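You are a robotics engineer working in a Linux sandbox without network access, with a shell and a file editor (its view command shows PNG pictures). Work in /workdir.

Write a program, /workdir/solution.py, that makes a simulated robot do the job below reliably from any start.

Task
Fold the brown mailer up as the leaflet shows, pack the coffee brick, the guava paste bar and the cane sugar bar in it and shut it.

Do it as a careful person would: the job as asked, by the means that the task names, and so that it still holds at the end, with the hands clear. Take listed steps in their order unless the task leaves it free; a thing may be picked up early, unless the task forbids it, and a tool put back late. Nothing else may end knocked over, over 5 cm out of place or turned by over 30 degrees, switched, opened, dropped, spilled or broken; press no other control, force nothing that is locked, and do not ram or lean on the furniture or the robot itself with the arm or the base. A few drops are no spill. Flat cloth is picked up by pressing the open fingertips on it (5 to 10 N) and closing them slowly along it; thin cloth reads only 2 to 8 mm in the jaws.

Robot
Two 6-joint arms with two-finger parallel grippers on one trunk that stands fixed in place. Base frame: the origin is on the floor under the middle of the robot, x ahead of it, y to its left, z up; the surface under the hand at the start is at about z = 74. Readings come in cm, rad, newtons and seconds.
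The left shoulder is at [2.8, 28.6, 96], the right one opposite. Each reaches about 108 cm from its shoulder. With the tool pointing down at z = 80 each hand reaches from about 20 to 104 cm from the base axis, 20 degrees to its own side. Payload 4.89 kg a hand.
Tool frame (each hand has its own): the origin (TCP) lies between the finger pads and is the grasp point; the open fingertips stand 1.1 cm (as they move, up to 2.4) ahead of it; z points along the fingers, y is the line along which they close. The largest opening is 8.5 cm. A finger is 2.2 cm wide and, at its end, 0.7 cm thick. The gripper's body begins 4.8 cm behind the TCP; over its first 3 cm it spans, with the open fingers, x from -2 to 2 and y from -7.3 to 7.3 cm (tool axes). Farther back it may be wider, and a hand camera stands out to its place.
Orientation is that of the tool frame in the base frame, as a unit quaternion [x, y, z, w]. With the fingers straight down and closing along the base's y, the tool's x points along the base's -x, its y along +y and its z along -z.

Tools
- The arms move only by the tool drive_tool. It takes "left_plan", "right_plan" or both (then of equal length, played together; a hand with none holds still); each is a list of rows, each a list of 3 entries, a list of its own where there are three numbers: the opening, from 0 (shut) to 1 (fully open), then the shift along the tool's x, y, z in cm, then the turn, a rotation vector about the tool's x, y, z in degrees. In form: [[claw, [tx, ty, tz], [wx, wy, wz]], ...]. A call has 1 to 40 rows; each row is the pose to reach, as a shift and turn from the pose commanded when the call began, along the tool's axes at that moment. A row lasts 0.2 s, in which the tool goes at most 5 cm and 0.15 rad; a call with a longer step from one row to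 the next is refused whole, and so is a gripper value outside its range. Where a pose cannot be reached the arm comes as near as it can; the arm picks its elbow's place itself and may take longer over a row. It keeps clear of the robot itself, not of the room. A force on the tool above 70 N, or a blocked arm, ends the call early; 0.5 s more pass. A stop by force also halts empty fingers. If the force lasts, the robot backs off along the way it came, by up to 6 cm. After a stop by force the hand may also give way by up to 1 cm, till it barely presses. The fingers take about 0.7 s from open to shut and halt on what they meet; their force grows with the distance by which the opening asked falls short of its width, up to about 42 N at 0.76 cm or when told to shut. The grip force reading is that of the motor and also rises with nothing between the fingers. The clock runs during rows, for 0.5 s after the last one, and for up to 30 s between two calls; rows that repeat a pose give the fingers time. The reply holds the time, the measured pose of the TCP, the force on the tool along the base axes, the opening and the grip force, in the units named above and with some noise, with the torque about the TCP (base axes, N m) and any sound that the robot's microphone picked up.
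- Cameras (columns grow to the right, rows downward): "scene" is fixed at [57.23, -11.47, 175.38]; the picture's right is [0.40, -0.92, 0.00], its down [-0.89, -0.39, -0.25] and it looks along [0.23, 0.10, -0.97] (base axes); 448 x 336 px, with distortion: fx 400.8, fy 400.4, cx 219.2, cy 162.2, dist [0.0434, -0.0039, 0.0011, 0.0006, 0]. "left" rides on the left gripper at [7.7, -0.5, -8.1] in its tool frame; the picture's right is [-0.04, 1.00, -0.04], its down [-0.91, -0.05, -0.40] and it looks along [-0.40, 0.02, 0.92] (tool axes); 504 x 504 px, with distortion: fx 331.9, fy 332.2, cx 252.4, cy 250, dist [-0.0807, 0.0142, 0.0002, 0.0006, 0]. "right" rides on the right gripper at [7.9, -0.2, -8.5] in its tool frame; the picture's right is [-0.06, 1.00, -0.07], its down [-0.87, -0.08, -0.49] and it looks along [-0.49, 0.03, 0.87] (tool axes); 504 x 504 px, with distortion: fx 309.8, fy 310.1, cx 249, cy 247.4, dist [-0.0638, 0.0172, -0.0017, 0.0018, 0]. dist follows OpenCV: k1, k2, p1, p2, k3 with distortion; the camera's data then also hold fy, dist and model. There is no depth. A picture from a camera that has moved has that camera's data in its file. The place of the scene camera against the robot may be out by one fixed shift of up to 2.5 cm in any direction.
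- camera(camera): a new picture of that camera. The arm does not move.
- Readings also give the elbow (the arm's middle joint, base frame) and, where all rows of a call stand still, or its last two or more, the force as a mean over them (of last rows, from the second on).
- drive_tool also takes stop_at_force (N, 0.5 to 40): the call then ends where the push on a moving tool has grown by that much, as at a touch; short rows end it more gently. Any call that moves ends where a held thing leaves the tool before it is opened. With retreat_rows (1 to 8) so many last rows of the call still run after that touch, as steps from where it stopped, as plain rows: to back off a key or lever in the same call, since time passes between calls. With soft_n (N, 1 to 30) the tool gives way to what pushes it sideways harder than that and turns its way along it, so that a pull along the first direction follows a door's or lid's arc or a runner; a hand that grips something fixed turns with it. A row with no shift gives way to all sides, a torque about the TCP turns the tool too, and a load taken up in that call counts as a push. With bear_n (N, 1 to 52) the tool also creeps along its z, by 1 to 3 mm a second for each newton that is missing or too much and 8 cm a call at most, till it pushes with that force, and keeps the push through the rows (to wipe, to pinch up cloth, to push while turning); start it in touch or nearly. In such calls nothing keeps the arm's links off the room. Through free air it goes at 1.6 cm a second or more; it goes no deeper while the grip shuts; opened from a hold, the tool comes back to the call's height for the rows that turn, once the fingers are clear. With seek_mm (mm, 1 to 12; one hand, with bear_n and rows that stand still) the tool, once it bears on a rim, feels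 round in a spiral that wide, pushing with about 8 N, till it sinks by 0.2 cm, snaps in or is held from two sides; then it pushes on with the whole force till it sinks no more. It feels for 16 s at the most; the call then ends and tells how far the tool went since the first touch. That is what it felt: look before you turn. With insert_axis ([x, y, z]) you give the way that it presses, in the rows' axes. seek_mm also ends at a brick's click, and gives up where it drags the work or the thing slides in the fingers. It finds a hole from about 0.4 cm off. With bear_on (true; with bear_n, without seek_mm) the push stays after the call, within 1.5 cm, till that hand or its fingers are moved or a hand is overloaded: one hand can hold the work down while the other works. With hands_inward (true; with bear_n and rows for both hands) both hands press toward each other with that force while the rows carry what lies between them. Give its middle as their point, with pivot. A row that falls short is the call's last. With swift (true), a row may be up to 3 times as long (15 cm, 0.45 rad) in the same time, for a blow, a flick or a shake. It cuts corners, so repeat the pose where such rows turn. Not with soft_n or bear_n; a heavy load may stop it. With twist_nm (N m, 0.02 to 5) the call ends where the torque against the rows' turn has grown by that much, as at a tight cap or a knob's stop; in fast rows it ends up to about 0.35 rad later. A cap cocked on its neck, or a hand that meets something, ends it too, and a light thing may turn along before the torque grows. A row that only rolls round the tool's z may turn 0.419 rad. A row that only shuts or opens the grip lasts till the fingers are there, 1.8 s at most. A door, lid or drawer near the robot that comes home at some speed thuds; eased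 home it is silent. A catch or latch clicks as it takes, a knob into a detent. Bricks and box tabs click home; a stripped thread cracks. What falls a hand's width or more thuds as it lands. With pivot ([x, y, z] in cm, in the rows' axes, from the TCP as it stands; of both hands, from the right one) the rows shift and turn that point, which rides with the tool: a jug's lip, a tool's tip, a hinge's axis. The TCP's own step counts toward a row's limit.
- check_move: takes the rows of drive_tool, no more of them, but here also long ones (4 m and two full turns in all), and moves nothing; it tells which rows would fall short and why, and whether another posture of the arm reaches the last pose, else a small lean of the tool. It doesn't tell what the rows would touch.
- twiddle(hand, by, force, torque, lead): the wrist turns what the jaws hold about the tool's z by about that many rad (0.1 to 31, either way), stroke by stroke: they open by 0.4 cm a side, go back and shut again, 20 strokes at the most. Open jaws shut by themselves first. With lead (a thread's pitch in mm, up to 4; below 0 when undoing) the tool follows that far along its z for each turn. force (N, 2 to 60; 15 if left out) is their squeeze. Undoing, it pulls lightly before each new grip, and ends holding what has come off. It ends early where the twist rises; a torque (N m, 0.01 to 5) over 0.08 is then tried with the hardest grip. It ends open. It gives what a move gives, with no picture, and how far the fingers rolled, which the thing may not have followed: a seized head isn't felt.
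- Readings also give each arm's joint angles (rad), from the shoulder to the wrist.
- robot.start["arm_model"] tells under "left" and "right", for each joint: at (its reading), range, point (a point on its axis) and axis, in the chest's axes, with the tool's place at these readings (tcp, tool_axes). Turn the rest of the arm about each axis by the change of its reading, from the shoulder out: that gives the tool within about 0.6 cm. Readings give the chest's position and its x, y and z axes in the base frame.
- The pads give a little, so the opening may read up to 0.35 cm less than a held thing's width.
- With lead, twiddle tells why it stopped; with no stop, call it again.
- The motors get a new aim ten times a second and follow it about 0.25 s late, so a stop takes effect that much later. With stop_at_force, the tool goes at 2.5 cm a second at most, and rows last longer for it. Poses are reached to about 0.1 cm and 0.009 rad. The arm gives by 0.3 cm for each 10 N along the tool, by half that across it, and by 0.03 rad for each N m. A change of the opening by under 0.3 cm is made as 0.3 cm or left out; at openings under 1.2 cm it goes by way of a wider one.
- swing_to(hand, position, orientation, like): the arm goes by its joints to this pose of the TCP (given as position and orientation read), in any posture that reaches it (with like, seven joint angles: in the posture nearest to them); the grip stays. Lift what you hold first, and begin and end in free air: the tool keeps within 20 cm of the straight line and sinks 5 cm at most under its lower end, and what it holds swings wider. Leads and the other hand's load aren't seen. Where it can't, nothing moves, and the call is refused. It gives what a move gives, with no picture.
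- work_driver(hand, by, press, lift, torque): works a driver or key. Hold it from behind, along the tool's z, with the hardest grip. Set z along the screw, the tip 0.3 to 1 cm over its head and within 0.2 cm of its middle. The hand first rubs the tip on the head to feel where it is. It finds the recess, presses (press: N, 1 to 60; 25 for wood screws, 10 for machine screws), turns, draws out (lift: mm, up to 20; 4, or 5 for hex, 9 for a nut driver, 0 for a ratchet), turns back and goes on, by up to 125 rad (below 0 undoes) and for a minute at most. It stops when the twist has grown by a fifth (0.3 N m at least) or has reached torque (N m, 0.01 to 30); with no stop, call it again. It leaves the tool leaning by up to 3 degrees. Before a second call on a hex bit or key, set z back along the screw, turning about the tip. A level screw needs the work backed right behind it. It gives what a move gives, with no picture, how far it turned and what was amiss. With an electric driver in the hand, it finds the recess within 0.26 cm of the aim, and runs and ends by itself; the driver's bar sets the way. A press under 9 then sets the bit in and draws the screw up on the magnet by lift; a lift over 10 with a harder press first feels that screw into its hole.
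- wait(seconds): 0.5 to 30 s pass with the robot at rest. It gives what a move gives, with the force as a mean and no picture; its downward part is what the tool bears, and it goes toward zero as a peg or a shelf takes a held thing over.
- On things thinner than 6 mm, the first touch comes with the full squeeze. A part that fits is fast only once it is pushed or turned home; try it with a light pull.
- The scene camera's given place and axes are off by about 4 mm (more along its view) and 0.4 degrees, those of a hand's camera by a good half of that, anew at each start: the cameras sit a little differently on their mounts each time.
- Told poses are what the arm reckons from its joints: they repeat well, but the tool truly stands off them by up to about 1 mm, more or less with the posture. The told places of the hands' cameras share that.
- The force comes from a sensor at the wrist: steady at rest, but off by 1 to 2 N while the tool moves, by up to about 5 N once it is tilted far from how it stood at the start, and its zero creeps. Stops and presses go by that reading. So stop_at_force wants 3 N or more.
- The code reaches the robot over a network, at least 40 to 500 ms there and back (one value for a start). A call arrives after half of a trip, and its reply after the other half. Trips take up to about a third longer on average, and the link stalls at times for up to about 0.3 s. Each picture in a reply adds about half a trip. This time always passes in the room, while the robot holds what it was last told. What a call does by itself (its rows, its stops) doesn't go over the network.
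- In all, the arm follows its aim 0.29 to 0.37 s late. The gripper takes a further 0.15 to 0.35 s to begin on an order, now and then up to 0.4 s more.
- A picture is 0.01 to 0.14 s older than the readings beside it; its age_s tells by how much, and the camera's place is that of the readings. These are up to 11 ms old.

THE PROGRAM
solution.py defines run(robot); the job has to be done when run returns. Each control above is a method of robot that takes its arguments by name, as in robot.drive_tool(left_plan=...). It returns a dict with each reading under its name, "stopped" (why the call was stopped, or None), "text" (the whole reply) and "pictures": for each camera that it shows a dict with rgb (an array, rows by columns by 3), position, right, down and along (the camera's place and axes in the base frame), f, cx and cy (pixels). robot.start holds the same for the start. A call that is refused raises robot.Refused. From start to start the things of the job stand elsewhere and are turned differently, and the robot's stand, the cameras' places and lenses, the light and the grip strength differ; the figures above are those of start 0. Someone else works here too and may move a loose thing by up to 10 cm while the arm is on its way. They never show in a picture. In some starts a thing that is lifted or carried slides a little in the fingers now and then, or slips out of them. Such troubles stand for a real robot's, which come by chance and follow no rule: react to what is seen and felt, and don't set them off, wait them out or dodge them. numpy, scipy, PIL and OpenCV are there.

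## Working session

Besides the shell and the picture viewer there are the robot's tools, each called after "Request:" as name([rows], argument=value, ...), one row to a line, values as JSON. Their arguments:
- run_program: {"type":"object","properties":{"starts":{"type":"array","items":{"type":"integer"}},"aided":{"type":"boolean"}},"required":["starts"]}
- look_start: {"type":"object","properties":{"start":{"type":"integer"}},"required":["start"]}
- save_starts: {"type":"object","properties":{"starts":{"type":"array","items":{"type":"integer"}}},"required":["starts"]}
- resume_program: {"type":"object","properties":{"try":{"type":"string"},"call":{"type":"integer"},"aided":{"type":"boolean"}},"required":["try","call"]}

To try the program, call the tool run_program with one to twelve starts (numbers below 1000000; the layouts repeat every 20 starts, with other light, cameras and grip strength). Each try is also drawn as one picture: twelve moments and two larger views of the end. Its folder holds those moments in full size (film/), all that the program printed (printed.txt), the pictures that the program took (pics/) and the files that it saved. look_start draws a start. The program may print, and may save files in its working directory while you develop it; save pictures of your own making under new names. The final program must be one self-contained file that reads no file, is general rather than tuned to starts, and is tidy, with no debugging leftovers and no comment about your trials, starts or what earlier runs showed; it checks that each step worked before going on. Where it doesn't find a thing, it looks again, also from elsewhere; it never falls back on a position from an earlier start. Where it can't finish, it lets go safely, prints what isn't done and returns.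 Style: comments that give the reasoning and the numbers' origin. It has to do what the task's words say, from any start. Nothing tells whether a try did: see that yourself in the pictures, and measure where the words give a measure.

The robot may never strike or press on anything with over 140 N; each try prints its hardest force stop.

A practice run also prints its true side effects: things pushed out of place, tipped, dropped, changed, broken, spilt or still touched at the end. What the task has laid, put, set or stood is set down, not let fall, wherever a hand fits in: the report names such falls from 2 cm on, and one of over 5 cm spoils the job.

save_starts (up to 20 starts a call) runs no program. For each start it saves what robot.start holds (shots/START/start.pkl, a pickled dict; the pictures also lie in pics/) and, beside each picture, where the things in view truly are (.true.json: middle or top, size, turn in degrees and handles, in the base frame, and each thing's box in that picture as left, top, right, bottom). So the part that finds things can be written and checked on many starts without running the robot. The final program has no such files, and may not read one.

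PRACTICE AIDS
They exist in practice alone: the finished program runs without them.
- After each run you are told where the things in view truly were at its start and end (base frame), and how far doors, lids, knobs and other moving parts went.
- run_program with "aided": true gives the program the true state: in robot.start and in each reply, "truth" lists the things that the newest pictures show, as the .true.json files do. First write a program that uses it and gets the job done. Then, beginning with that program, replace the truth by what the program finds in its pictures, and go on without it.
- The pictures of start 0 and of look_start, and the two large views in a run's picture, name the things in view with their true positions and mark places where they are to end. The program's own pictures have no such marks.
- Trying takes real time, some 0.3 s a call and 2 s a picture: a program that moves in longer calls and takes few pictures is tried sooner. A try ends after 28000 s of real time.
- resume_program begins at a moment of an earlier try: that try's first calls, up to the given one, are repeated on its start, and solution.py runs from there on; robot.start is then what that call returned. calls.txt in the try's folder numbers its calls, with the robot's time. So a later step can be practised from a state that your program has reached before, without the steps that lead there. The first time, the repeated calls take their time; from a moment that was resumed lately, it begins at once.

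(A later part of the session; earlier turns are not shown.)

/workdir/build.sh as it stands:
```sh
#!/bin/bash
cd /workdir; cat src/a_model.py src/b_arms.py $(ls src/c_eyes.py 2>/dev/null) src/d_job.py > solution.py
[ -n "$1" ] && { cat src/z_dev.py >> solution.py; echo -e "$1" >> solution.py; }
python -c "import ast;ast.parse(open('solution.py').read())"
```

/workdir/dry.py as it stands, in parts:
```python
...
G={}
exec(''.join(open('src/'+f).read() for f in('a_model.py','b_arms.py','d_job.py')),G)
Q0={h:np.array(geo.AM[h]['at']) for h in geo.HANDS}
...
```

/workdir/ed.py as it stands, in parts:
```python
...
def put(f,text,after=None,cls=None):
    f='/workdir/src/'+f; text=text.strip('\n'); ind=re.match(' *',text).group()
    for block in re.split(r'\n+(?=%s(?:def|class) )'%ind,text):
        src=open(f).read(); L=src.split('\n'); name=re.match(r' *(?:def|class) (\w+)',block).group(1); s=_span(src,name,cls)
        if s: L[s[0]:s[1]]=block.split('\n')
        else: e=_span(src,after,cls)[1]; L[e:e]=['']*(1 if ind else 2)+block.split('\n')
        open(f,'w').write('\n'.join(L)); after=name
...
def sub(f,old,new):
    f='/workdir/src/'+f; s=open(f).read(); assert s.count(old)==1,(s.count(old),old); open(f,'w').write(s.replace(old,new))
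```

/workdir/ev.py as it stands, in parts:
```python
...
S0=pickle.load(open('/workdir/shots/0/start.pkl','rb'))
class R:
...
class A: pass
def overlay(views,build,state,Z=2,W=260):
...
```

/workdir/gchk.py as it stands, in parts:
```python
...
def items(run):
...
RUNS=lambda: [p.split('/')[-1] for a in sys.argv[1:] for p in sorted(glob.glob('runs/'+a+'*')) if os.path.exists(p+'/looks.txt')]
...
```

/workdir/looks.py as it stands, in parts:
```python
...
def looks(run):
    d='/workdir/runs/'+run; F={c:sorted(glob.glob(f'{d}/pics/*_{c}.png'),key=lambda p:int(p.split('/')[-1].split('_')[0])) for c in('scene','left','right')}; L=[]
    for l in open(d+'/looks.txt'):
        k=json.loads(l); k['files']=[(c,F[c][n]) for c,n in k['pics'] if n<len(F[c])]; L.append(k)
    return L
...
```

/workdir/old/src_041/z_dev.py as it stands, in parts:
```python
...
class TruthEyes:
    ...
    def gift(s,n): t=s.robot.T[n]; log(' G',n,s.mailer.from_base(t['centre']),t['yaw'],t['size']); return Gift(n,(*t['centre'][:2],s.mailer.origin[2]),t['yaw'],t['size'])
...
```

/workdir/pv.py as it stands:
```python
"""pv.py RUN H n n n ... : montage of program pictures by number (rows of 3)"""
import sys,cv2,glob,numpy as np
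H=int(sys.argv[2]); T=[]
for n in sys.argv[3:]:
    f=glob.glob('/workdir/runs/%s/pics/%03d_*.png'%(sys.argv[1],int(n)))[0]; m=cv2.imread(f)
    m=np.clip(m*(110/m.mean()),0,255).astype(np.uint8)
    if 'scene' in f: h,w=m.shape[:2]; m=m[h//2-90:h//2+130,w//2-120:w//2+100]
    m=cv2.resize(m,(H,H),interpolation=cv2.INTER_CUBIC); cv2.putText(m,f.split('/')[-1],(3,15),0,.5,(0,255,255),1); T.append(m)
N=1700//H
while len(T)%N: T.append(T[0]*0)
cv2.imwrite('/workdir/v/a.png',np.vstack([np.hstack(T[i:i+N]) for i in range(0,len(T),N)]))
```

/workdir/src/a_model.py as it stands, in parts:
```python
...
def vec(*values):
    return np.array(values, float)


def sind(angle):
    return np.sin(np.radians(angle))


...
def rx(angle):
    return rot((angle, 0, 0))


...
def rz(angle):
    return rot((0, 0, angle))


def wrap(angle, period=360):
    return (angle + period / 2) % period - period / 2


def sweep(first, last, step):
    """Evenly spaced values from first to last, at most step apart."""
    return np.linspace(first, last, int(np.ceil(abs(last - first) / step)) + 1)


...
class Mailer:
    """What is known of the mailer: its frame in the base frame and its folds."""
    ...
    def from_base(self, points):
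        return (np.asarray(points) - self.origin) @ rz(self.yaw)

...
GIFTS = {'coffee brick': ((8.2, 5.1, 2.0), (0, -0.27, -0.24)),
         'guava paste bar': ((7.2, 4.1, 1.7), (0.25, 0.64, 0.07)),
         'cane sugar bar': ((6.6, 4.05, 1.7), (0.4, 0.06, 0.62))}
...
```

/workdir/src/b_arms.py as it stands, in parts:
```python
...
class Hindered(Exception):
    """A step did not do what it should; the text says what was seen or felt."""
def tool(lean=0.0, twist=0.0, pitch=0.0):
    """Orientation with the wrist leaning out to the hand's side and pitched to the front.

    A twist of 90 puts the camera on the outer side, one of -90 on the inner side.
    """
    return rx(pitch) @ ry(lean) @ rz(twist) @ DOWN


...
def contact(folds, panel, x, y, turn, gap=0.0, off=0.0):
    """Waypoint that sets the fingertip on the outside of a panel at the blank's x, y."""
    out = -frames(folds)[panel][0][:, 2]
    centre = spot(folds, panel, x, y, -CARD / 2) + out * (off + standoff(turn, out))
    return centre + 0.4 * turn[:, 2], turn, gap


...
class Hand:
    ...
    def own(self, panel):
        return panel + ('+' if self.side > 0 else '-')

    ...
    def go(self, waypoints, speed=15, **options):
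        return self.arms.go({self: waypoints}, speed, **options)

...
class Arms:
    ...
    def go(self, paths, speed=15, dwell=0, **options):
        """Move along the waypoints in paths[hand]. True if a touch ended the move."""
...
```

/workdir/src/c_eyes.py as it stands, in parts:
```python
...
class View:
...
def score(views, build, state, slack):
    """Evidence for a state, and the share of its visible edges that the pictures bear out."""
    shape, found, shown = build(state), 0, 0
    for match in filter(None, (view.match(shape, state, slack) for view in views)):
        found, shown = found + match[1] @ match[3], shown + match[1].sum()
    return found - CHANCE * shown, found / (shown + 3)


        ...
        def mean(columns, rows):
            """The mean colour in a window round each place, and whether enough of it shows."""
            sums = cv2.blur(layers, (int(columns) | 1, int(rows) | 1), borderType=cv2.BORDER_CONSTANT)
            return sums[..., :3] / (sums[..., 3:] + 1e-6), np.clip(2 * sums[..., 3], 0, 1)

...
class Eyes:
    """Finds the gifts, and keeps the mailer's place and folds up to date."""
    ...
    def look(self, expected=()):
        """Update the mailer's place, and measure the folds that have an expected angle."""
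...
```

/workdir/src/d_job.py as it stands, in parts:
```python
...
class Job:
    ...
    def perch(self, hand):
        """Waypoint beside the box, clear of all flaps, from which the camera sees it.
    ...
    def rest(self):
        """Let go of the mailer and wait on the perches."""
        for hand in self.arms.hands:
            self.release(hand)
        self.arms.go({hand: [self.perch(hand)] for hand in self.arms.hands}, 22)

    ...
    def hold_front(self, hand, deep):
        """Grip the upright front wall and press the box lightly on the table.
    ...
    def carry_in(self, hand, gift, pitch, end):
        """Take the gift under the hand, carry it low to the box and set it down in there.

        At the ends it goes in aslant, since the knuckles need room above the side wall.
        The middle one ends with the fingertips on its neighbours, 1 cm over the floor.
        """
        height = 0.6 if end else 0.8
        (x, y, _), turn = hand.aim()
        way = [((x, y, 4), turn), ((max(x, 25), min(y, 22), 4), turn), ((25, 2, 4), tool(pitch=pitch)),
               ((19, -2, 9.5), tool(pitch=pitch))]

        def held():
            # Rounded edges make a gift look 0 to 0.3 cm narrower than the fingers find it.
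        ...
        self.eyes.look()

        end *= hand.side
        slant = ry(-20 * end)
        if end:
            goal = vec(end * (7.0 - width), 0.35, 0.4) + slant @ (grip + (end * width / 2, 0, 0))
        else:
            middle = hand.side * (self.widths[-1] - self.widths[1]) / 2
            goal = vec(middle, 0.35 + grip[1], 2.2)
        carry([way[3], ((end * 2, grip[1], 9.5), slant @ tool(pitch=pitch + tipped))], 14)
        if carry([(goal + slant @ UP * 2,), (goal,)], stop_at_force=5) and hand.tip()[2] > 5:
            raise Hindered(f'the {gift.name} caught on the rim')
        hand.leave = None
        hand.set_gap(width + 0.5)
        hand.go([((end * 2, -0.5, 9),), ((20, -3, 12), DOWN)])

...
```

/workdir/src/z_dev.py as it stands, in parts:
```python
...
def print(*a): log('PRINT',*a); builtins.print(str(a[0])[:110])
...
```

```bash
cd /workdir && grep -h "^ L.*fold_wing" runs/04[2-8]*/log.txt runs/050*/log.txt | grep -o "wing[+-] [0-9-]*/[0-9a-z]*" | awk '{print $2}' | tr '\n' ' '; echo; sed -n '/STEP.*fold_wing/,/STEP.*shut_lid/p' runs/050_start1003/log.txt | cut -c1-150; python3 - <<'EOF'
from ev import *
import glob
for p in sorted(glob.glob('runs/04[2-8]*/looks.txt')+glob.glob('runs/050*/looks.txt')):
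    L=looks(p.split('/')[1]); G={};O=[]
    for k in L:
        if k['where'].startswith(('fold_tuck','fold_wing','shut_lid:9')) and 'origin' in k['truth']:
            m=Mailer(k['truth']['origin'],k['truth']['yaw'])
            for n,g in k['truth']['gifts'].items():
                c=m.from_base(g['centre']); a=wrap(g['yaw']-m.yaw-90,180); G.setdefault(n,[]).append((c[0],abs(c[0])+g['size'][1]/2+abs(sind(a))*1.5,g['size'][1],a,g['tilt'],c[2]+g['size'][2]/2,c[1]))
    if len(G)==3:
        G={n:np.mean(G[n],axis=0) for n in GIFTS}
        print(p[5:18],'sum %.1f'%sum(g[2] for g in G.values()),*['| x%5.2f out %.2f w%.1f a%2.0f t%2.0f top%.1f y%4.1f'%tuple(g) for g in G.values()])
EOF
```

```text
99/nan 95/nan 103/nan 101/nan 96/nan 97/nan 97/nan 97/nan 99/nan 96/nan 99/nan 97/nan 100/nan 99/96 102/nan 99/nan 96/nan 99/96 100/nan 98/nan 99/nan 100/nan 96/nan 99/nan 98/nan 99/nan 99/nan 98/nan 98/nan 99/96 98/nan 99/nan 96/nan 99/nan 96/nan 100/nan 99/nan 97/nan 99/nan 99/nan 97/nan 99/nan 96/nan 95/nan 99/nan 98/nan 100/nan 99/nan 99/nan 99/nan 99/nan 97/nan 95/nan 99/96 99/nan 98/nan 98/nan 99/nan 100/nan 99/nan 97/nan 99/nan 101/nan 98/nan 98/nan 99/96 96/nan 96/nan 93/nan 100/96 99/nan 99/96 95/nan 98/nan 95/nan 95/95 
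STEP 282 fold_wing t=560
  283 fold_wing:11 l 17.95 8.08 13.68 F1 0 -2 g0.00
  284 fold_wing:12 l 3.81 4.13 11.90 F0 -1 0 g0.00 lid=-4 wing-=171
  285 fold_wing:13 l 21.61 -4.29 15.14 F1 0 -1 g0.00 lid=-1
 L 288 fold_wing:14 s0.59  err -0.04 -0.08 -0.02 y0.0  wing- 95/nan
STEP 288 fold_wing t=574
  289 leave_front:2 r 2.75 -5.20 4.14 F0 -1 0 g2.19
  290 leave_front:3 r 21.97 2.10 15.08 F-1 -2 0 g0.00 wing-=95
 L 293 hold_front:8 s0.66  err -0.04 -0.07 -0.02 y0.1  wing-=95
  294 hold_front:11 l 3.24 -5.24 8.12 F1 0 0 g2.16
  295 hold_front:13 l 2.69 -5.25 4.49 F1 0 0 g2.16
  296 pinch_card:1 l 2.70 -5.24 4.50 F1 0 0 g0.32
  297 hold_front:16 l 2.69 -5.24 4.50 F1 -2 8 g0.32
  298 fold_wing:11 r 18.03 8.12 13.71 F-1 -1 0 g0.00
  299 fold_wing:12 r 3.92 4.31 11.86 F-3 -3 1 g0.00 lid=-5 wing+=172
  300 fold_wing:13 r 22.01 2.07 15.08 F-1 -1 0 g0.00 lid=-1
 L 303 fold_wing:14 s0.64  err 0.02 -0.02 -0.02 y-0.0  wing+ 98/nan
STEP 303 shut_lid t=606
042_start202/ sum 12.4 | x-4.35 out 6.86 w4.9 a 2 t 0 top2.2 y-0.1 | x 4.95 out 6.81 w3.7 a 0 t 0 top2.0 y-0.1 | x 0.69 out 2.61 w3.8 a 0 t 0 top2.2 y 0.2
042_start203/ sum 12.3 | x-4.21 out 6.61 w4.7 a 2 t 0 top2.4 y-0.5 | x 4.59 out 6.52 w3.8 a 1 t 0 top1.8 y-0.5 | x 0.44 out 2.35 w3.8 a 0 t 0 top2.0 y-0.1
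042_start205/ sum 13.2 | x-4.11 out 6.83 w5.4 a-1 t 0 top2.3 y-0.0 | x 4.73 out 6.75 w4.0 a-0 t 0 top2.2 y-0.2 | x 0.80 out 2.72 w3.8 a-0 t30 top2.8 y-0.4
042_start208/ sum 13.4 | x-4.06 out 6.78 w5.4 a 1 t 0 top2.2 y 0.2 | x 4.98 out 6.96 w3.9 a-1 t 0 top2.1 y 0.0 | x 0.89 out 2.95 w4.1 a-0 t 0 top2.1 y 0.2
042_start209/ sum 13.4 | x-4.65 out 7.36 w5.4 a-0 t 0 top2.4 y 0.4 | x 5.00 out 7.11 w4.2 a-0 t 0 top2.1 y 0.1 | x 0.78 out 2.71 w3.8 a 1 t 0 top2.1 y 0.2
042_start210/ sum 13.3 | x-4.16 out 6.73 w5.1 a 1 t 0 top2.4 y-0.1 | x 4.80 out 6.98 w4.3 a 1 t 0 top1.8 y-0.2 | x 0.66 out 2.62 w3.9 a-0 t 0 top2.0 y 0.4
042_start212/ sum 13.4 | x-4.38 out 6.89 w5.0 a-0 t 0 top2.3 y-0.2 | x 4.59 out 6.74 w4.3 a-0 t 0 top2.0 y 0.4 | x 0.44 out 2.49 w4.1 a-0 t25 top2.9 y 0.2
042_start215/ sum 13.4 | x-4.16 out 6.77 w5.2 a 0 t 0 top2.4 y 0.6 | x 4.85 out 6.96 w4.2 a 0 t 0 top2.0 y 0.4 | x 0.68 out 2.69 w4.0 a 0 t24 top2.9 y 0.5
042_start216/ sum 13.3 | x-4.14 out 6.72 w5.1 a-1 t 0 top2.5 y 0.1 | x 4.92 out 6.89 w3.9 a 0 t 0 top2.1 y-0.3 | x 0.62 out 2.78 w4.3 a-0 t 0 top2.0 y 0.2
043_start201/ sum 12.9 | x-4.58 out 7.02 w4.8 a-2 t 0 top2.4 y 0.3 | x 4.90 out 7.01 w4.2 a-0 t 0 top2.0 y-0.0 | x 0.40 out 2.36 w3.9 a 0 t 0 top2.0 y 0.2
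043_start213/ sum 13.6 | x-4.11 out 6.68 w5.1 a-1 t 0 top2.2 y 0.4 | x 4.90 out 7.07 w4.3 a-1 t 0 top2.0 y 0.3 | x 0.39 out 2.51 w4.2 a-1 t29 top2.9 y 0.4
043_start217/ sum 13.7 | x-4.21 out 6.87 w5.3 a-0 t 0 top2.4 y 0.4 | x 4.92 out 7.04 w4.2 a-0 t 0 top2.0 y 0.0 | x 0.43 out 2.54 w4.2 a-0 t32 top3.1 y 0.3
043_start220/ sum 13.4 | x-4.05 out 6.61 w5.1 a-0 t 0 top2.4 y 0.2 | x 4.80 out 6.96 w4.3 a-0 t 0 top2.1 y-0.1 | x 0.60 out 2.61 w4.0 a-0 t 0 top2.0 y 0.1
043_start224/ sum 13.1 | x-4.30 out 6.86 w5.1 a 0 t 0 top2.3 y 0.4 | x 4.62 out 6.63 w4.0 a 0 t 0 top2.0 y 0.2 | x 0.52 out 2.53 w4.0 a-0 t 0 top2.0 y 0.3
043_start226/ sum 13.1 | x-4.18 out 6.74 w5.1 a-0 t 0 top2.2 y 0.4 | x 4.82 out 6.80 w3.9 a 1 t 0 top2.0 y-0.0 | x 0.67 out 2.73 w4.1 a-0 t 0 top2.1 y 0.3
043_start227/ sum 13.0 | x-4.60 out 7.05 w4.8 a-2 t 0 top2.4 y 0.0 | x 4.75 out 6.93 w4.3 a 1 t 0 top2.0 y-0.0 | x 0.40 out 2.37 w3.9 a-1 t 0 top2.0 y 0.2
043_start234/ sum 13.2 | x-4.40 out 6.76 w4.7 a 0 t 0 top2.2 y-0.1 | x 4.71 out 6.89 w4.3 a-1 t 0 top2.0 y-0.0 | x 0.29 out 2.39 w4.2 a 0 t 0 top2.1 y 0.1
043_start238/ sum 13.2 | x-4.45 out 6.91 w4.9 a 0 t 0 top2.4 y 0.1 | x 4.79 out 6.85 w4.1 a 0 t 0 top2.0 y-0.1 | x 0.54 out 2.66 w4.2 a 0 t 0 top2.2 y 0.1
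043_start239/ sum 13.2 | x-3.97 out 6.70 w5.4 a-1 t 0 top2.4 y 0.3 | x 4.93 out 6.89 w3.9 a-0 t 0 top2.0 y 0.0 | x 0.86 out 2.81 w3.9 a-0 t 0 top2.1 y 0.0
045_start201/ sum 12.9 | x-4.90 out 7.33 w4.8 a-1 t 0 top2.4 y 0.1 | x 4.88 out 6.99 w4.2 a 1 t 0 top2.0 y-0.2 | x 0.37 out 2.34 w3.9 a 1 t 0 top2.0 y 0.3
045_start227/ sum 13.0 | x-5.05 out 7.52 w4.8 a-3 t 0 top2.4 y 0.1 | x 4.78 out 6.94 w4.3 a 1 t 0 top2.0 y 0.0 | x 0.40 out 2.36 w3.9 a-0 t 0 top2.0 y 0.1
045_start231/ sum 14.0 | x-4.19 out 6.90 w5.4 a-0 t 0 top2.4 y 0.2 | x 4.71 out 6.88 w4.3 a 1 t 0 top2.1 y 0.2 | x 0.54 out 2.70 w4.3 a 0 t 4 top4.1 y 0.3
045_start240/ sum 13.4 | x-4.30 out 6.86 w5.1 a-0 t 0 top2.4 y 0.5 | x 4.80 out 6.97 w4.3 a 1 t 0 top2.1 y 0.2 | x 0.50 out 2.52 w4.0 a-0 t26 top2.8 y 0.6
045_start241/ sum 12.9 | x-4.43 out 6.84 w4.8 a-0 t 0 top2.4 y 0.1 | x 4.95 out 7.06 w4.2 a-0 t 0 top2.0 y 0.1 | x 0.45 out 2.41 w3.9 a 1 t 0 top2.0 y 0.2
045_start244/ sum 13.1 | x-3.98 out 6.54 w5.1 a 0 t 0 top2.3 y 0.3 | x 4.85 out 6.86 w4.0 a-0 t 0 top2.0 y 0.0 | x 0.57 out 2.58 w4.0 a 0 t31 top3.0 y 0.1
045_start245/ sum 13.2 | x-4.09 out 6.81 w5.4 a-1 t 0 top2.3 y 0.5 | x 4.80 out 6.83 w4.0 a 1 t 0 top2.2 y-0.0 | x 0.77 out 2.69 w3.8 a-1 t 0 top1.9 y 0.3
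045_start246/ sum 13.1 | x-4.21 out 6.77 w5.1 a-1 t 0 top2.2 y 0.3 | x 4.80 out 6.77 w3.9 a 1 t 0 top2.0 y 0.0 | x 0.61 out 2.67 w4.1 a 0 t 0 top2.1 y-0.0
045_start247/ sum 13.0 | x-4.37 out 6.78 w4.8 a-1 t 0 top2.4 y 0.3 | x 4.65 out 6.81 w4.3 a 0 t 0 top2.0 y 0.2 | x 0.38 out 2.35 w3.9 a-1 t 0 top2.0 y 0.4
045_start249/ sum 13.4 | x-4.24 out 6.97 w5.4 a-1 t 0 top2.4 y 0.3 | x 4.59 out 6.70 w4.2 a-0 t 0 top2.1 y 0.1 | x 0.61 out 2.53 w3.8 a-1 t30 top2.9 y 0.2
045_start251/ sum 14.0 | x-4.24 out 6.96 w5.4 a-1 t 0 top2.4 y 0.4 | x 4.56 out 6.74 w4.3 a-1 t 0 top2.1 y 0.3 | x 0.47 out 2.62 w4.3 a 0 t 4 top4.1 y 0.3
045_start255/ sum 13.4 | x-4.26 out 6.86 w5.2 a 0 t 0 top2.4 y 0.2 | x 4.76 out 6.88 w4.2 a 1 t 0 top2.0 y 0.0 | x 0.59 out 2.60 w4.0 a 0 t24 top2.9 y 0.1
047_start203/ sum 12.3 | x-4.29 out 6.66 w4.7 a-1 t 0 top2.4 y-0.1 | x 4.59 out 6.57 w3.8 a 3 t 0 top1.8 y-0.2 | x 0.27 out 2.18 w3.8 a-0 t 0 top2.0 y 0.1
047_start246/ sum 13.1 | x-4.42 out 6.99 w5.1 a-1 t 0 top2.2 y 0.3 | x 4.84 out 6.81 w3.9 a-0 t 0 top2.0 y-0.1 | x 0.63 out 2.69 w4.1 a-0 t 0 top2.1 y 0.1
047_start255/ sum 13.4 | x-4.24 out 6.86 w5.2 a-1 t 0 top2.3 y 0.3 | x 4.87 out 6.98 w4.2 a-0 t 0 top1.9 y-0.0 | x 0.63 out 2.63 w4.0 a 0 t 0 top2.1 y 0.1
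048_start106/ sum 13.1 | x-4.32 out 6.88 w5.1 a 0 t 0 top2.2 y 0.3 | x 4.83 out 6.79 w3.9 a 1 t 0 top2.0 y-0.3 | x 0.61 out 2.66 w4.1 a 0 t 0 top2.1 y-0.0
048_start226/ sum 13.1 | x-4.64 out 7.20 w5.1 a 0 t 0 top2.2 y 0.3 | x 4.84 out 6.81 w3.9 a 1 t 0 top2.0 y-0.0 | x 0.62 out 2.67 w4.1 a 0 t 0 top2.1 y 0.3
050_start1003 sum 12.3 | x-4.84 out 7.26 w4.7 a-3 t 0 top2.4 y 0.1 | x 4.96 out 6.89 w3.8 a 1 t 0 top1.8 y 0.0 | x 0.53 out 2.45 w3.8 a-1 t 0 top2.0 y 0.3
050_start1012 sum 13.4 | x-4.40 out 6.91 w5.0 a-0 t 0 top2.3 y 0.4 | x 4.80 out 6.96 w4.3 a 0 t 0 top2.0 y 0.2 | x 0.30 out 2.38 w4.1 a-1 t 0 top2.1 y-0.1
```

```bash
cd /workdir && for r in 050_start1003 045_start227 045_start201 042_start209 042_start203 045_start241 045_start247; do echo $r; sed -n '/STEP.*pack coffee/,/STEP.*pack guava/p' runs/$r/log.txt | tail -11 | grep -v STEP | cut -c1-120 | grep "carry_in"; done
```

```text
050_start1003
  217 carry_in:30 l 26.02 -17.04 0.67 F1 0 0 g6.21
  218 carry_in:34 l 26.06 -17.12 0.71 F1 0 -1 g4.73
  219 carry_in:36 l 26.05 -17.11 4.13 F1 1 -1 g4.73
  220 carry_in:37 l 24.92 1.93 4.16 F1 0 0 g4.73
 G 221 carry_in:43 coffee [-24.9   1.7   4.7] tilt 0 err 0.18 0.02 -0.20 y-0 w-0.05 sl-0
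 L 224 carry_in:46 s0.64  err -0.02 -0.05 -0.02 y-0.2  outer+=90 top+=95
  225 carry_in:55 l 1.86 0.02 9.71 F1 1 -1 g4.73
  226 carry_in:56 l 4.17 0.40 1.90 F0 0 0 g4.73
  227 carry_in:59 l 4.24 0.44 1.84 F1 1 1 g5.24
  228 carry_in:60 l 19.93 -3.01 12.10 F1 0 0 g5.24
045_start227
  235 carry_in:30 r 34.27 20.18 0.65 F0 1 0 g6.25
  236 carry_in:34 r 34.27 20.17 0.75 F0 0 -1 g4.75
  237 carry_in:36 r 34.27 20.20 4.10 F0 0 -1 g4.75
  238 carry_in:37 r 25.00 1.95 4.14 F0 1 0 g4.75
 G 239 carry_in:43 coffee [25.   1.9  4.6] tilt 1 err 0.07 0.03 -0.16 y0 w-0.10 sl-1
 L 242 carry_in:46 s0.54  err -0.04 -0.16 0.03 y-0.2  outer+=90 top+=89
  243 carry_in:55 r -1.96 -0.09 9.62 F0 -2 0 g4.75
  244 carry_in:56 r -4.25 0.23 1.85 F0 -1 -1 g4.75
  245 carry_in:59 r -4.33 0.23 1.79 F0 -2 0 g5.28
  246 carry_in:60 r 20.02 -3.06 12.04 F-1 1 0 g5.28
045_start201
  233 carry_in:30 r 22.94 -16.75 0.63 F0 0 0 g6.24
  234 carry_in:34 r 22.90 -16.75 0.70 F0 0 -1 g4.76
  235 carry_in:36 r 22.93 -16.75 4.09 F0 0 -1 g4.76
  236 carry_in:37 r 24.97 1.98 4.12 F-1 0 0 g4.76
 G 237 carry_in:43 coffee [24.9  2.   4.9] tilt 0 err 0.18 0.00 -0.45 y-1 w-0.11 sl-2
 L 240 carry_in:46 s0.59  err 0.06 -0.02 -0.12 y-0.2  outer+=90
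  241 carry_in:55 r -2.04 -0.17 9.53 F0 1 -1 g4.76
  242 carry_in:56 r -4.29 0.17 1.77 F0 1 -1 g4.76
  243 carry_in:59 r -4.25 0.12 1.67 F0 1 -1 g5.26
  244 carry_in:60 r 19.99 -3.02 12.07 F0 0 0 g5.26
042_start209
  251 carry_in:26 l 24.34 -14.56 0.67 F0 -1 1 g6.67
  252 carry_in:29 l 24.33 -14.51 0.81 F0 -1 0 g5.39
  253 carry_in:30 l 24.33 -14.56 4.19 F0 0 -1 g5.39
  254 carry_in:31 l 24.99 -1.06 4.27 F0 0 0 g5.39
 G 255 carry_in:37 coffee [-25.   -1.    4.4] tilt 0 err -0.03 0.09 0.10 y-0 w-0.21 sl1
 L 258 carry_in:40 s0.60  err 0.06 0.01 0.13 y0.1  outer+=90 top+=95
  259 carry_in:49 l 1.90 -0.05 9.85 F0 -1 -1 g5.39
  260 carry_in:50 l 3.89 0.34 2.22 F0 0 0 g5.39
  261 carry_in:53 l 3.96 0.37 2.07 F0 -1 1 g5.89
  262 carry_in:54 l 19.98 -3.03 12.13 F0 0 0 g5.89
042_start203
  227 carry_in:26 l 27.05 -18.77 0.64 F0 0 0 g6.53
  228 carry_in:29 l 27.00 -18.74 0.66 F-1 1 0 g4.76
  229 carry_in:30 l 27.02 -18.71 4.14 F-1 0 -1 g4.76
  230 carry_in:31 l 24.93 -1.07 4.07 F0 0 -1 g4.76
 G 231 carry_in:37 coffee [-24.9  -0.6   4.7] tilt 0 err 0.61 0.04 -0.69 y1 w0.20 sl-1
 L 234 carry_in:40 s0.65  err 0.03 -0.14 -0.20 y0.1 
  235 carry_in:49 l 1.88 -1.13 9.58 F1 0 -1 g4.76
  236 carry_in:50 l 4.06 -0.75 2.23 F0 1 0 g4.76
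  237 carry_in:53 l 4.03 -0.75 2.25 F1 0 0 g5.24
  238 carry_in:54 l 19.90 -3.01 12.04 F0 1 -1 g5.24
045_start241
  268 carry_in:30 r 23.26 -16.15 0.69 F1 0 1 g6.14
  269 carry_in:34 r 23.29 -16.21 0.69 F1 0 0 g4.81
  270 carry_in:36 r 23.31 -16.20 4.15 F1 0 0 g4.81
  271 carry_in:37 r 25.01 1.97 4.13 F1 1 0 g4.81
 G 272 carry_in:43 coffee [25.   2.   4.6] tilt 0 err 0.20 0.11 -0.29 y0 w-0.11 sl-2
 L 275 carry_in:46 s0.55  err 0.05 0.05 0.01 y-0.2  outer+=90 bear+=89
  276 carry_in:55 r -2.01 -0.25 9.61 F1 0 0 g4.81
  277 carry_in:56 r -4.14 0.16 1.91 F1 1 1 g4.81
  278 carry_in:59 r -4.22 0.13 1.79 F1 0 1 g5.29
  279 carry_in:60 r 20.05 -3.01 12.11 F1 0 0 g5.29
045_start247
  233 carry_in:30 r 33.99 20.53 0.52 F-1 0 1 g6.21
  234 carry_in:34 r 33.92 20.51 0.58 F0 -1 0 g4.80
  235 carry_in:36 r 33.93 20.56 3.99 F0 0 -1 g4.80
  236 carry_in:37 r 25.00 1.93 4.09 F-1 0 0 g4.80
 G 237 carry_in:43 coffee [25.1  1.8  4.8] tilt 0 err 0.16 0.12 -0.23 y0 w-0.07 sl-0
 L 240 carry_in:46 s0.52  err -0.07 -0.03 -0.00 y-0.3  outer+=90
  241 carry_in:55 r -1.98 -0.03 9.56 F1 -2 0 g4.80
  242 carry_in:56 r -4.29 0.28 1.70 F1 -1 0 g4.80
  243 carry_in:59 r -4.29 0.35 1.68 F1 -1 1 g5.28
  244 carry_in:60 r 20.00 -3.01 12.02 F-1 0 1 g5.28
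```

```bash
cd /workdir && cat > /tmp/w.py <<'EOF'
from gchk import *
it=items('050_start1003')[0]; L=looks('050_start1003'); k=[k for k in L if k['where'].startswith('fold_wing')][0]
for files in ([(c,'runs/049_start1003/pics/%d_%s.png'%(n+i,c)) for i,c in enumerate(('scene','left','right'))] for n in (320,343)):
    r=R(); a=A(); b=k['before']; m=Mailer((75.9,3.45,it['z']),-110.8,b['folds']); e=Eyes(r,a,m); e.mounts=it['mounts']; e.card=it['card']
    r.files=files; a.reading={**S0,**k['reading']}
    e.look({'wing-':95}); print(m.origin,m.yaw,m.folds['wing-'],e.share)
    print([(a,round(score(e.views,mailer_shape,{**e.last,'wing-':a},.15)[0],1)) for a in range(60,125,4)])
cv2.imwrite('v/a.png',overlay(e.views,mailer_shape,{**e.last,'wing-':95}))
EOF
cp /tmp/w.py w_.py; python3 w_.py | sed 's/np.float64//g'; rm w_.py
```

```text
[76.33589347  3.4636146  73.02605579] -106.28767798011422 96.6004278808741 0.6130594053095823
[(60, (60.4)), (64, (60.0)), (68, (60.3)), (72, (61.9)), (76, (62.2)), (80, (63.4)), (84, (63.4)), (88, (63.8)), (92, (65.5)), (96, (66.6)), (100, (66.0)), (104, (64.7)), (108, (64.3)), (112, (63.4)), (116, (63.0)), (120, (62.4)), (124, (61.9))]
[76.45711122  3.40706745 73.02605579] -106.30982059043015 99.90430786003482 0.604988098712168
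[(60, (58.8)), (64, (58.8)), (68, (58.8)), (72, (59.6)), (76, (59.9)), (80, (61.0)), (84, (61.5)), (88, (61.3)), (92, (61.4)), (96, (63.2)), (100, (64.9)), (104, (63.5)), (108, (64.2)), (112, (63.7)), (116, (62.4)), (120, (61.3)), (124, (60.2))]
```

View /workdir/v/a.png

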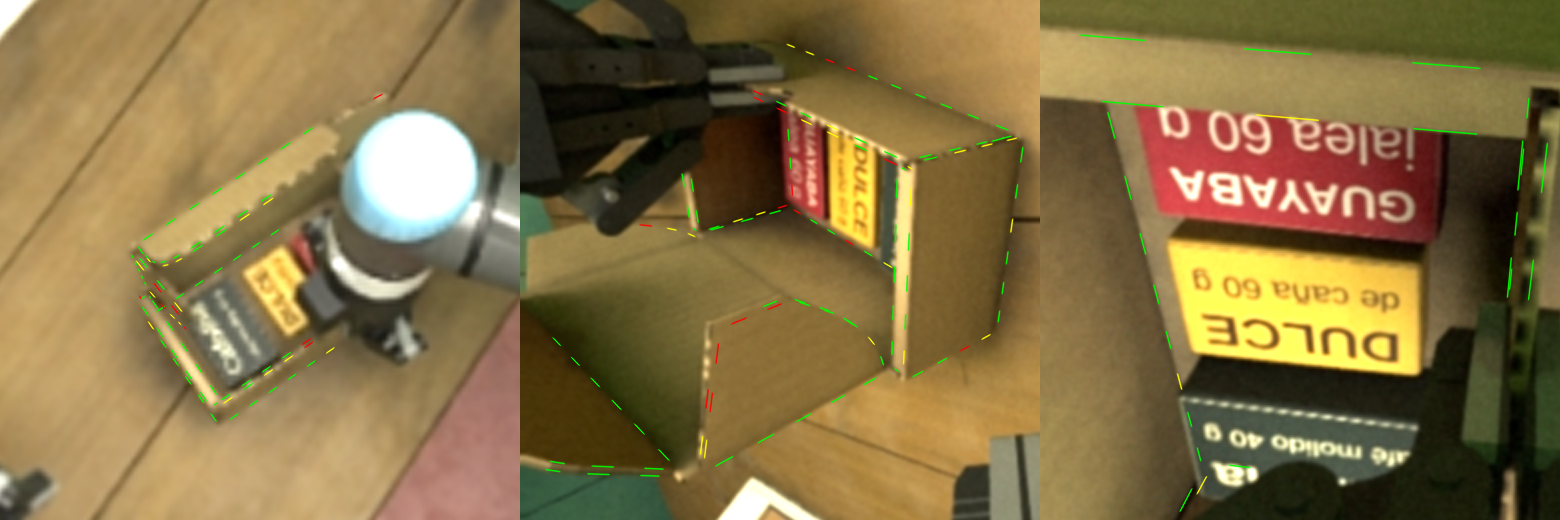

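```bash
cd /workdir && cat > w_.py <<'EOF'
from gchk import *
it=items('050_start1003')[0]; L=looks('050_start1003'); k=[k for k in L if k['where'].startswith('fold_wing')][0]
print({q:round(v) for q,v in k['before']['folds'].items()})
files=[(c,'runs/049_start1003/pics/%d_%s.png'%(320+i,c)) for i,c in enumerate(('scene','left','right'))]
rng=np.random.default_rng(0)
for t in range(8):
    r=R(); a=A(); b=k['before']; m=Mailer((76.34+rng.normal()*.1,3.46+rng.normal()*.1,it['z']+rng.normal()*.03),-106.3+rng.normal(),b['folds']); e=Eyes(r,a,m); e.mounts=it['mounts']; e.card=it['card']
    m.folds['tuck']+=rng.normal()*2
    r.files=files; a.reading={**S0,**k['reading']}
    e.look({'wing-':95}); print(round(m.folds['wing-'],1),round(e.share,2),round(e.last['back'],1),round(e.last['lid'],1),round(e.last['tuck'],1))
print([(a,round(score(e.views,mailer_shape,{**e.last,'wing-':a},.15)[0],1)) for a in range(-1,125,4)])
EOF
python3 w_.py | sed 's/np.float64//g'; sed -n 285,300p runs/049_start1003/calls.txt; ls runs/049_start1003/pics | grep png | awk -F_ '$1>280 && $1<335' | tr '\n' ' '
```

```text
{'base': 0, 'front': 90, 'back': 89, 'lid': 0, 'tuck': 40, 'outer+': 90, 'top+': 95, 'inner+': 85, 'front ear+': 90, 'back ear+': 90, 'wing+': 0, 'outer-': 90, 'top-': 95, 'inner-': 85, 'front ear-': 90, 'back ear-': 90, 'wing-': 0}
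94.0 0.61 89.0 -0.5 39.3
95.9 0.61 88.9 -0.1 38.4
47.3 0.58 88.7 -0.1 38.7
47.5 0.6 88.9 -0.8 41.4
47.5 0.6 88.9 -0.8 41.3
97.1 0.61 88.9 -0.6 40.3
47.3 0.61 88.8 -0.5 40.4
47.6 0.61 88.9 -0.9 42.1
[(-1, (59.4)), (3, (59.2)), (7, (59.3)), (11, (58.9)), (15, (58.6)), (19, (58.3)), (23, (57.5)), (27, (58.1)), (31, (58.4)), (35, (58.9)), (39, (60.3)), (43, (62.9)), (47, (68.7)), (51, (63.4)), (55, (61.2)), (59, (60.6)), (63, (60.2)), (67, (60.4)), (71, (61.6)), (75, (61.8)), (79, (62.6)), (83, (63.3)), (87, (63.6)), (91, (65.1)), (95, (66.3)), (99, (66.2)), (103, (65.4)), (107, (64.4)), (111, (63.4)), (115, (63.0)), (119, (62.5)), (123, (61.9))]
285 569.8 s drive_tool
286 575.0 s drive_tool
287 575.1 s camera
288 575.1 s camera
289 575.2 s camera
290 577.5 s drive_tool
291 580.4 s drive_tool
292 585.3 s drive_tool
293 588.8 s drive_tool
294 589.9 s drive_tool
295 590.0 s camera
296 595.5 s drive_tool
297 595.5 s camera
298 595.6 s camera
299 595.6 s camera
300 597.4 s camera
281_scene.png 283_right.png 285_right.png 290_right.png 291_scene.png 292_left.png 293_right.png 299_scene.png 300_left.png 301_right.png 314_scene.png 315_left.png 316_right.png 320_scene.png 321_left.png 322_right.png 328_scene.png 330_scene.png 331_left.png 332_right.png 333_scene.png 334_left.png 
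```

```bash
cd /workdir && cat > wingchk.py <<'EOF'
from gchk import *
def one(run):
    I=items(run); o=[]
    if not I: return o
    it=I[0]
    for k in looks(run):
        if k['where'].startswith(('fold_wing','shut_lid:9')):
            r=R(); a=A(); b=k['before']; m=Mailer(b['origin'],b['yaw'],b['folds']); e=Eyes(r,a,m); e.mounts=it['mounts']; e.card=it['card']
            r.files=k['files']; a.reading={**S0,**k['reading']}; W=list(k['expected']) or ['wing+','wing-']
            e.look(dict.fromkeys(W,95))
            for w in W:
                S={a:score(e.views,mailer_shape,{**e.last,w:a},.15)[0] for a in range(-1,110,4)}
                good=max(v for a,v in S.items() if a>86); bad=max((v,a) for a,v in S.items() if a<76)
                o.append((k['where'][:4],good-bad[0],bad[1],m.folds[w],run))
    return o
if __name__=='__main__':
    from multiprocessing import Pool
    O=[x for o in Pool(2).imap(one,RUNS()) for x in o]
    for w in('fold','shut'):
        S=sorted(x for x in O if x[0]==w); print(w,len(S),'median %.1f'%S[len(S)//2][1],'angle %.1f +- %.1f'%(np.mean([x[3] for x in S]),np.std([x[3] for x in S])),['%.1f@%d'%x[1:3] for x in S[:10]])
EOF
time python3 wingchk.py 043 045 050
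```

```text
fold 48 median 4.5 angle 98.2 +- 1.5 ['1.4@31', '1.5@47', '1.9@35', '2.1@43', '2.1@47', '2.3@51', '2.3@51', '2.3@51', '2.5@55', '2.5@39']
shut 48 median 9.1 angle 96.5 +- 2.2 ['4.5@75', '4.8@35', '5.5@51', '6.1@47', '6.5@75', '6.9@39', '6.9@31', '7.0@31', '7.0@31', '7.6@31']
real	0m29.526s
user	0m56.332s
sys	0m1.250s
```

```bash
cd /workdir && python3 - <<'EOF'
from ed import *
put('d_job.py','''
    def fold_wing(self, peak=168):
        """Sweep a wing right round toward the lid, so that it stays just past square.

        Short of square it would rub on the side wall; 8 degrees past, it lands on a gift.
        """
        worker = min(self.arms.hands, key=lambda hand: (self.folds[hand.own('wing')] > 82, bool(hand.leave)))
        self.hold_front(worker.other, deep=False)

        def at(angle, aside=(0, 0, 0), lid=0):
            part = np.interp(angle, (90, 170), (0, 1))
            turn = rx(15 * part) @ rz(-20 * part) @ tool(62)
            tip = contact({'back': 89.5, 'lid': lid, 'wing+': angle}, 'wing+', 12.3, 16.8, turn)[0]
            return tip + aside, turn, 0

        worker.go([at(-25, (7, 0, 2))], 20)
        worker.go([*map(at, sweep(-25, peak, 10)), at(peak, lid=-4)], 10, dwell=10)
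        worker.go([*map(at, sweep(peak - 10, 70, 10)), at(70, (10, -2, 2)), self.perch(worker)], 20)
        self.rest()     # from one side alone, a wing at 47 degrees looks like one at 93
        self.eyes.look({worker.own('wing'): 93})
        if self.folds[worker.own('wing')] < 82:
            raise Hindered('a wing did not stay in')
''')
sub('d_job.py',"goal = vec(middle, 0.35 + grip[1], 2.2)","goal = vec(middle, 0.35 + grip[1], 2.6)")
sub('d_job.py',"The middle one ends with the fingertips on its neighbours, 1 cm over the floor.","""No finger fits beside the middle one: it is let go with the fingertips just above its
        neighbours, which they would otherwise wedge outward, under the lid's wings.""")
EOF
sed -n '/STEP.*raise_back/,/crease_back/p' runs/050_start1012/log.txt | cut -c1-130 | head -90
```

```text
STEP 10 raise_back t=24
  11 hold_base:8 l 3.48 -0.10 3.98 F0 -2 1 g0.00
  12 hold_base:9 l 1.46 0.03 1.37 F0 -2 1 g0.00
  13 press:3 l 1.51 -0.28 0.53 F5 7 37 g0.00
 L 16 hold_base:11 s0.76  err 0.08 -0.00 0.21 y-0.5 
  17 crease_front:6 r -0.02 -13.28 5.13 F0 0 0 g7.28
  18 scoop_edge:9 r 0.05 -13.33 0.30 F0 0 1 g7.24
  19 nestle:12 r 0.07 -13.29 0.14 F0 0 0 g7.24
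  20 nestle:12 r 0.07 -13.33 -0.01 F0 0 1 g7.24
  21 nestle:12 r 0.03 -13.25 -0.20 F0 0 0 g7.24
  22 nestle:12 r 0.02 -13.25 -0.20 F0 0 0 g7.24
  23 nestle:12 r 0.07 -12.95 -0.20 F0 -1 2 g7.28
  24 nestle:12 r 0.06 -12.76 -0.21 F-1 -7 4 g7.28
  25 nestle:12 r 0.05 -12.74 -0.20 F0 -14 6 g7.33
  26 nestle:12 r 0.06 -12.74 -0.21 F1 -16 4 g7.28
  27 nestle:12 r 0.05 -12.73 -0.20 F2 -19 5 g7.28
  28 scoop_edge:15 r 0.01 -12.37 0.48 F1 -18 0 g7.45 front=11
  29 crease_front:9 r 0.02 -10.89 2.02 F0 2 0 g7.28 front=2 !! LEFT
  30 crease_front:9 r 0.02 -9.12 3.89 F0 3 0 g7.28
  31 crease_front:10 r 16.02 -11.00 14.02 F0 2 -1 g7.24
  32 leave_press:1 l 1.53 0.27 1.89 F-1 -2 -1 g0.00
  33 leave_press:3 l 22.01 1.96 14.98 F-1 -2 0 g0.00
  34 rest:4 l 22.00 1.96 14.97 F-1 -2 0 g0.00 r 20.35 -8.54 15.01 F-1 3 -1 g0.00
 L 37 crease_front:12 s0.71  err 0.10 -0.01 0.21 y-0.3  front -0/2
PRINT Trouble: the front wall did not come up.
  38 back_out:12 l 22.86 2.01 20.99 F0 -2 0 g0.00
  39 back_out:12 r 22.78 -11.28 20.84 F0 3 -1 g0.00
  40 stand_clear:9 l 54.08 -0.58 26.00 F-1 1 1 g8.52 r 19.93 -40.20 25.92 F0 0 0 g8.52
  41 stand_clear:9 l 54.08 -0.58 26.00 F0 1 0 g8.52 r 19.91 -40.22 25.94 F0 0 0 g8.52
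 L 42 find_mailer:1 s0.74  err 0.05 0.07 0.21 y-0.7 
  43 rest:4 l 22.05 1.98 15.02 F-1 -2 1 g0.00 r 20.23 -8.67 14.93 F0 3 0 g0.00
 L 46 take_stock:5 s0.73  err 0.06 0.01 0.21 y-0.3  front -0/nan back -0/nan lid 0/nan
  47 hold_base:8 l 3.52 -0.06 4.02 F-1 -2 0 g0.00
  48 hold_base:9 l 1.52 0.06 1.42 F-1 -2 1 g0.00
  49 press:3 l 1.53 -0.26 0.51 F4 7 37 g0.00
 L 52 hold_base:11 s0.76  err 0.12 -0.04 0.21 y-0.2 
  53 crease_front:6 r 0.04 -13.32 5.00 F0 0 0 g7.24
  54 scoop_edge:9 r 0.01 -13.34 0.33 F0 0 1 g7.24
  55 nestle:12 r 0.01 -13.29 0.16 F0 0 0 g7.24
  56 nestle:12 r 0.03 -13.31 -0.07 F0 1 0 g7.24
  57 nestle:12 r -0.01 -13.33 -0.21 F0 -1 2 g7.24
  58 nestle:12 r -0.04 -12.93 -0.18 F0 -2 3 g7.28
  59 nestle:12 r 0.02 -12.72 -0.23 F0 -6 4 g7.28
  60 nestle:12 r 0.02 -12.72 -0.22 F2 -13 5 g7.28
  61 nestle:12 r 0.03 -12.71 -0.22 F0 -17 6 g7.28
  62 nestle:12 r 0.02 -12.71 -0.22 F1 -19 4 g7.28
  63 scoop_edge:15 r -0.06 -11.85 0.44 F0 -5 -2 g7.24 front=16
  64 crease_front:9 r 0.04 -9.08 3.94 F0 2 -1 g7.24 front=58
  65 crease_front:10 r 15.96 -10.97 14.01 F-1 2 0 g7.24 front=46
  66 leave_press:1 l 1.50 0.31 1.91 F-1 -2 0 g0.00
  67 leave_press:3 l 22.03 1.86 15.01 F0 -3 1 g0.00
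  68 rest:4 l 22.00 1.92 14.98 F-1 -3 0 g0.00 r 20.27 -8.65 14.96 F0 3 -1 g0.00
 L 71 crease_front:12 s0.64  err 0.06 0.07 0.21 y-0.2  front 45/46
  72 reach_under_lid:8 r -3.63 -11.34 6.38 F0 3 0 g3.64
  73 reach_under_lid:9 r -4.44 -7.17 2.19 F0 3 0 g3.64
  74 pinch_card:1 r -4.46 -7.12 2.17 F0 3 -1 g0.27
  75 reach_under_lid:14 l 15.37 20.95 17.56 F0 -3 0 g8.52 r -2.75 -6.29 10.77 F0 3 -1 g0.27 front=43 M 0.7 0.5 y-0 t18
  76 reach_under_lid:16 l 2.64 23.97 5.51 F0 -2 0 g8.52
  77 reach_under_lid:17 r -4.45 -7.13 2.18 F1 3 0 g0.32 front=52 M 0.0 0.1 y-0 t7
  78 leave_sprung_front:1 r -4.48 -7.12 2.19 F0 4 0 g3.60 front=46
  79 leave_sprung_front:3 r 20.30 -8.63 14.96 F-1 3 0 g0.00
  80 hold_base:8 r 3.47 -0.04 3.96 F-1 3 0 g0.00
  81 hold_base:9 r 1.49 0.02 1.40 F0 2 0 g0.00
  82 press:3 r 1.53 -0.25 0.43 F-6 10 38 g0.00 back=7 lid=5 M 0.2 0.0 y-2 t0
 L 85 hold_base:11 s0.56  err 0.05 -0.02 0.21 y-0.2 moved 0.3 -0.0 -2 front=45 back=7 lid=5
  86 crease_back:12 l 3.40 19.80 14.32 F0 -3 1 g8.52 (r 1.31 -0.20 0.43 F-5 7 36 g0.00 back=41 lid=2
```

```bash
cd /workdir
./build.sh "TRIES=4" && cat dryall.sh && (timeout 500 python3 dry.py 3 2>&1 | tail -5)
```

```text
#!/bin/bash
cd /workdir; python dry.py 0 1 2 3 4 5 6 7 8 9 > /tmp/a.txt 2>&1 & python dry.py 10 11 12 13 14 15 16 17 18 19 > /tmp/b.txt 2>&1; wait; cat /tmp/a.txt /tmp/b.txt | grep -v "^   t " | cut -c1-170
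== 3 [76.0, 3.3] -107.0
   turn_round | (array([76.,  3., 73.]), -107.0)
   t 585 calls 197
```

```bash
cd /workdir && tail -3 solution.py && grep -n "peak=168\|def workable\|def offset" solution.py
```

```text
    job.arms.go,job.attempt=fine,att; return job
def run(robot): real_run(Spy(robot))
TRIES=4
199:    def offset(self, other):
744:def workable(points):
1708:    def fold_wing(self, peak=168):
```

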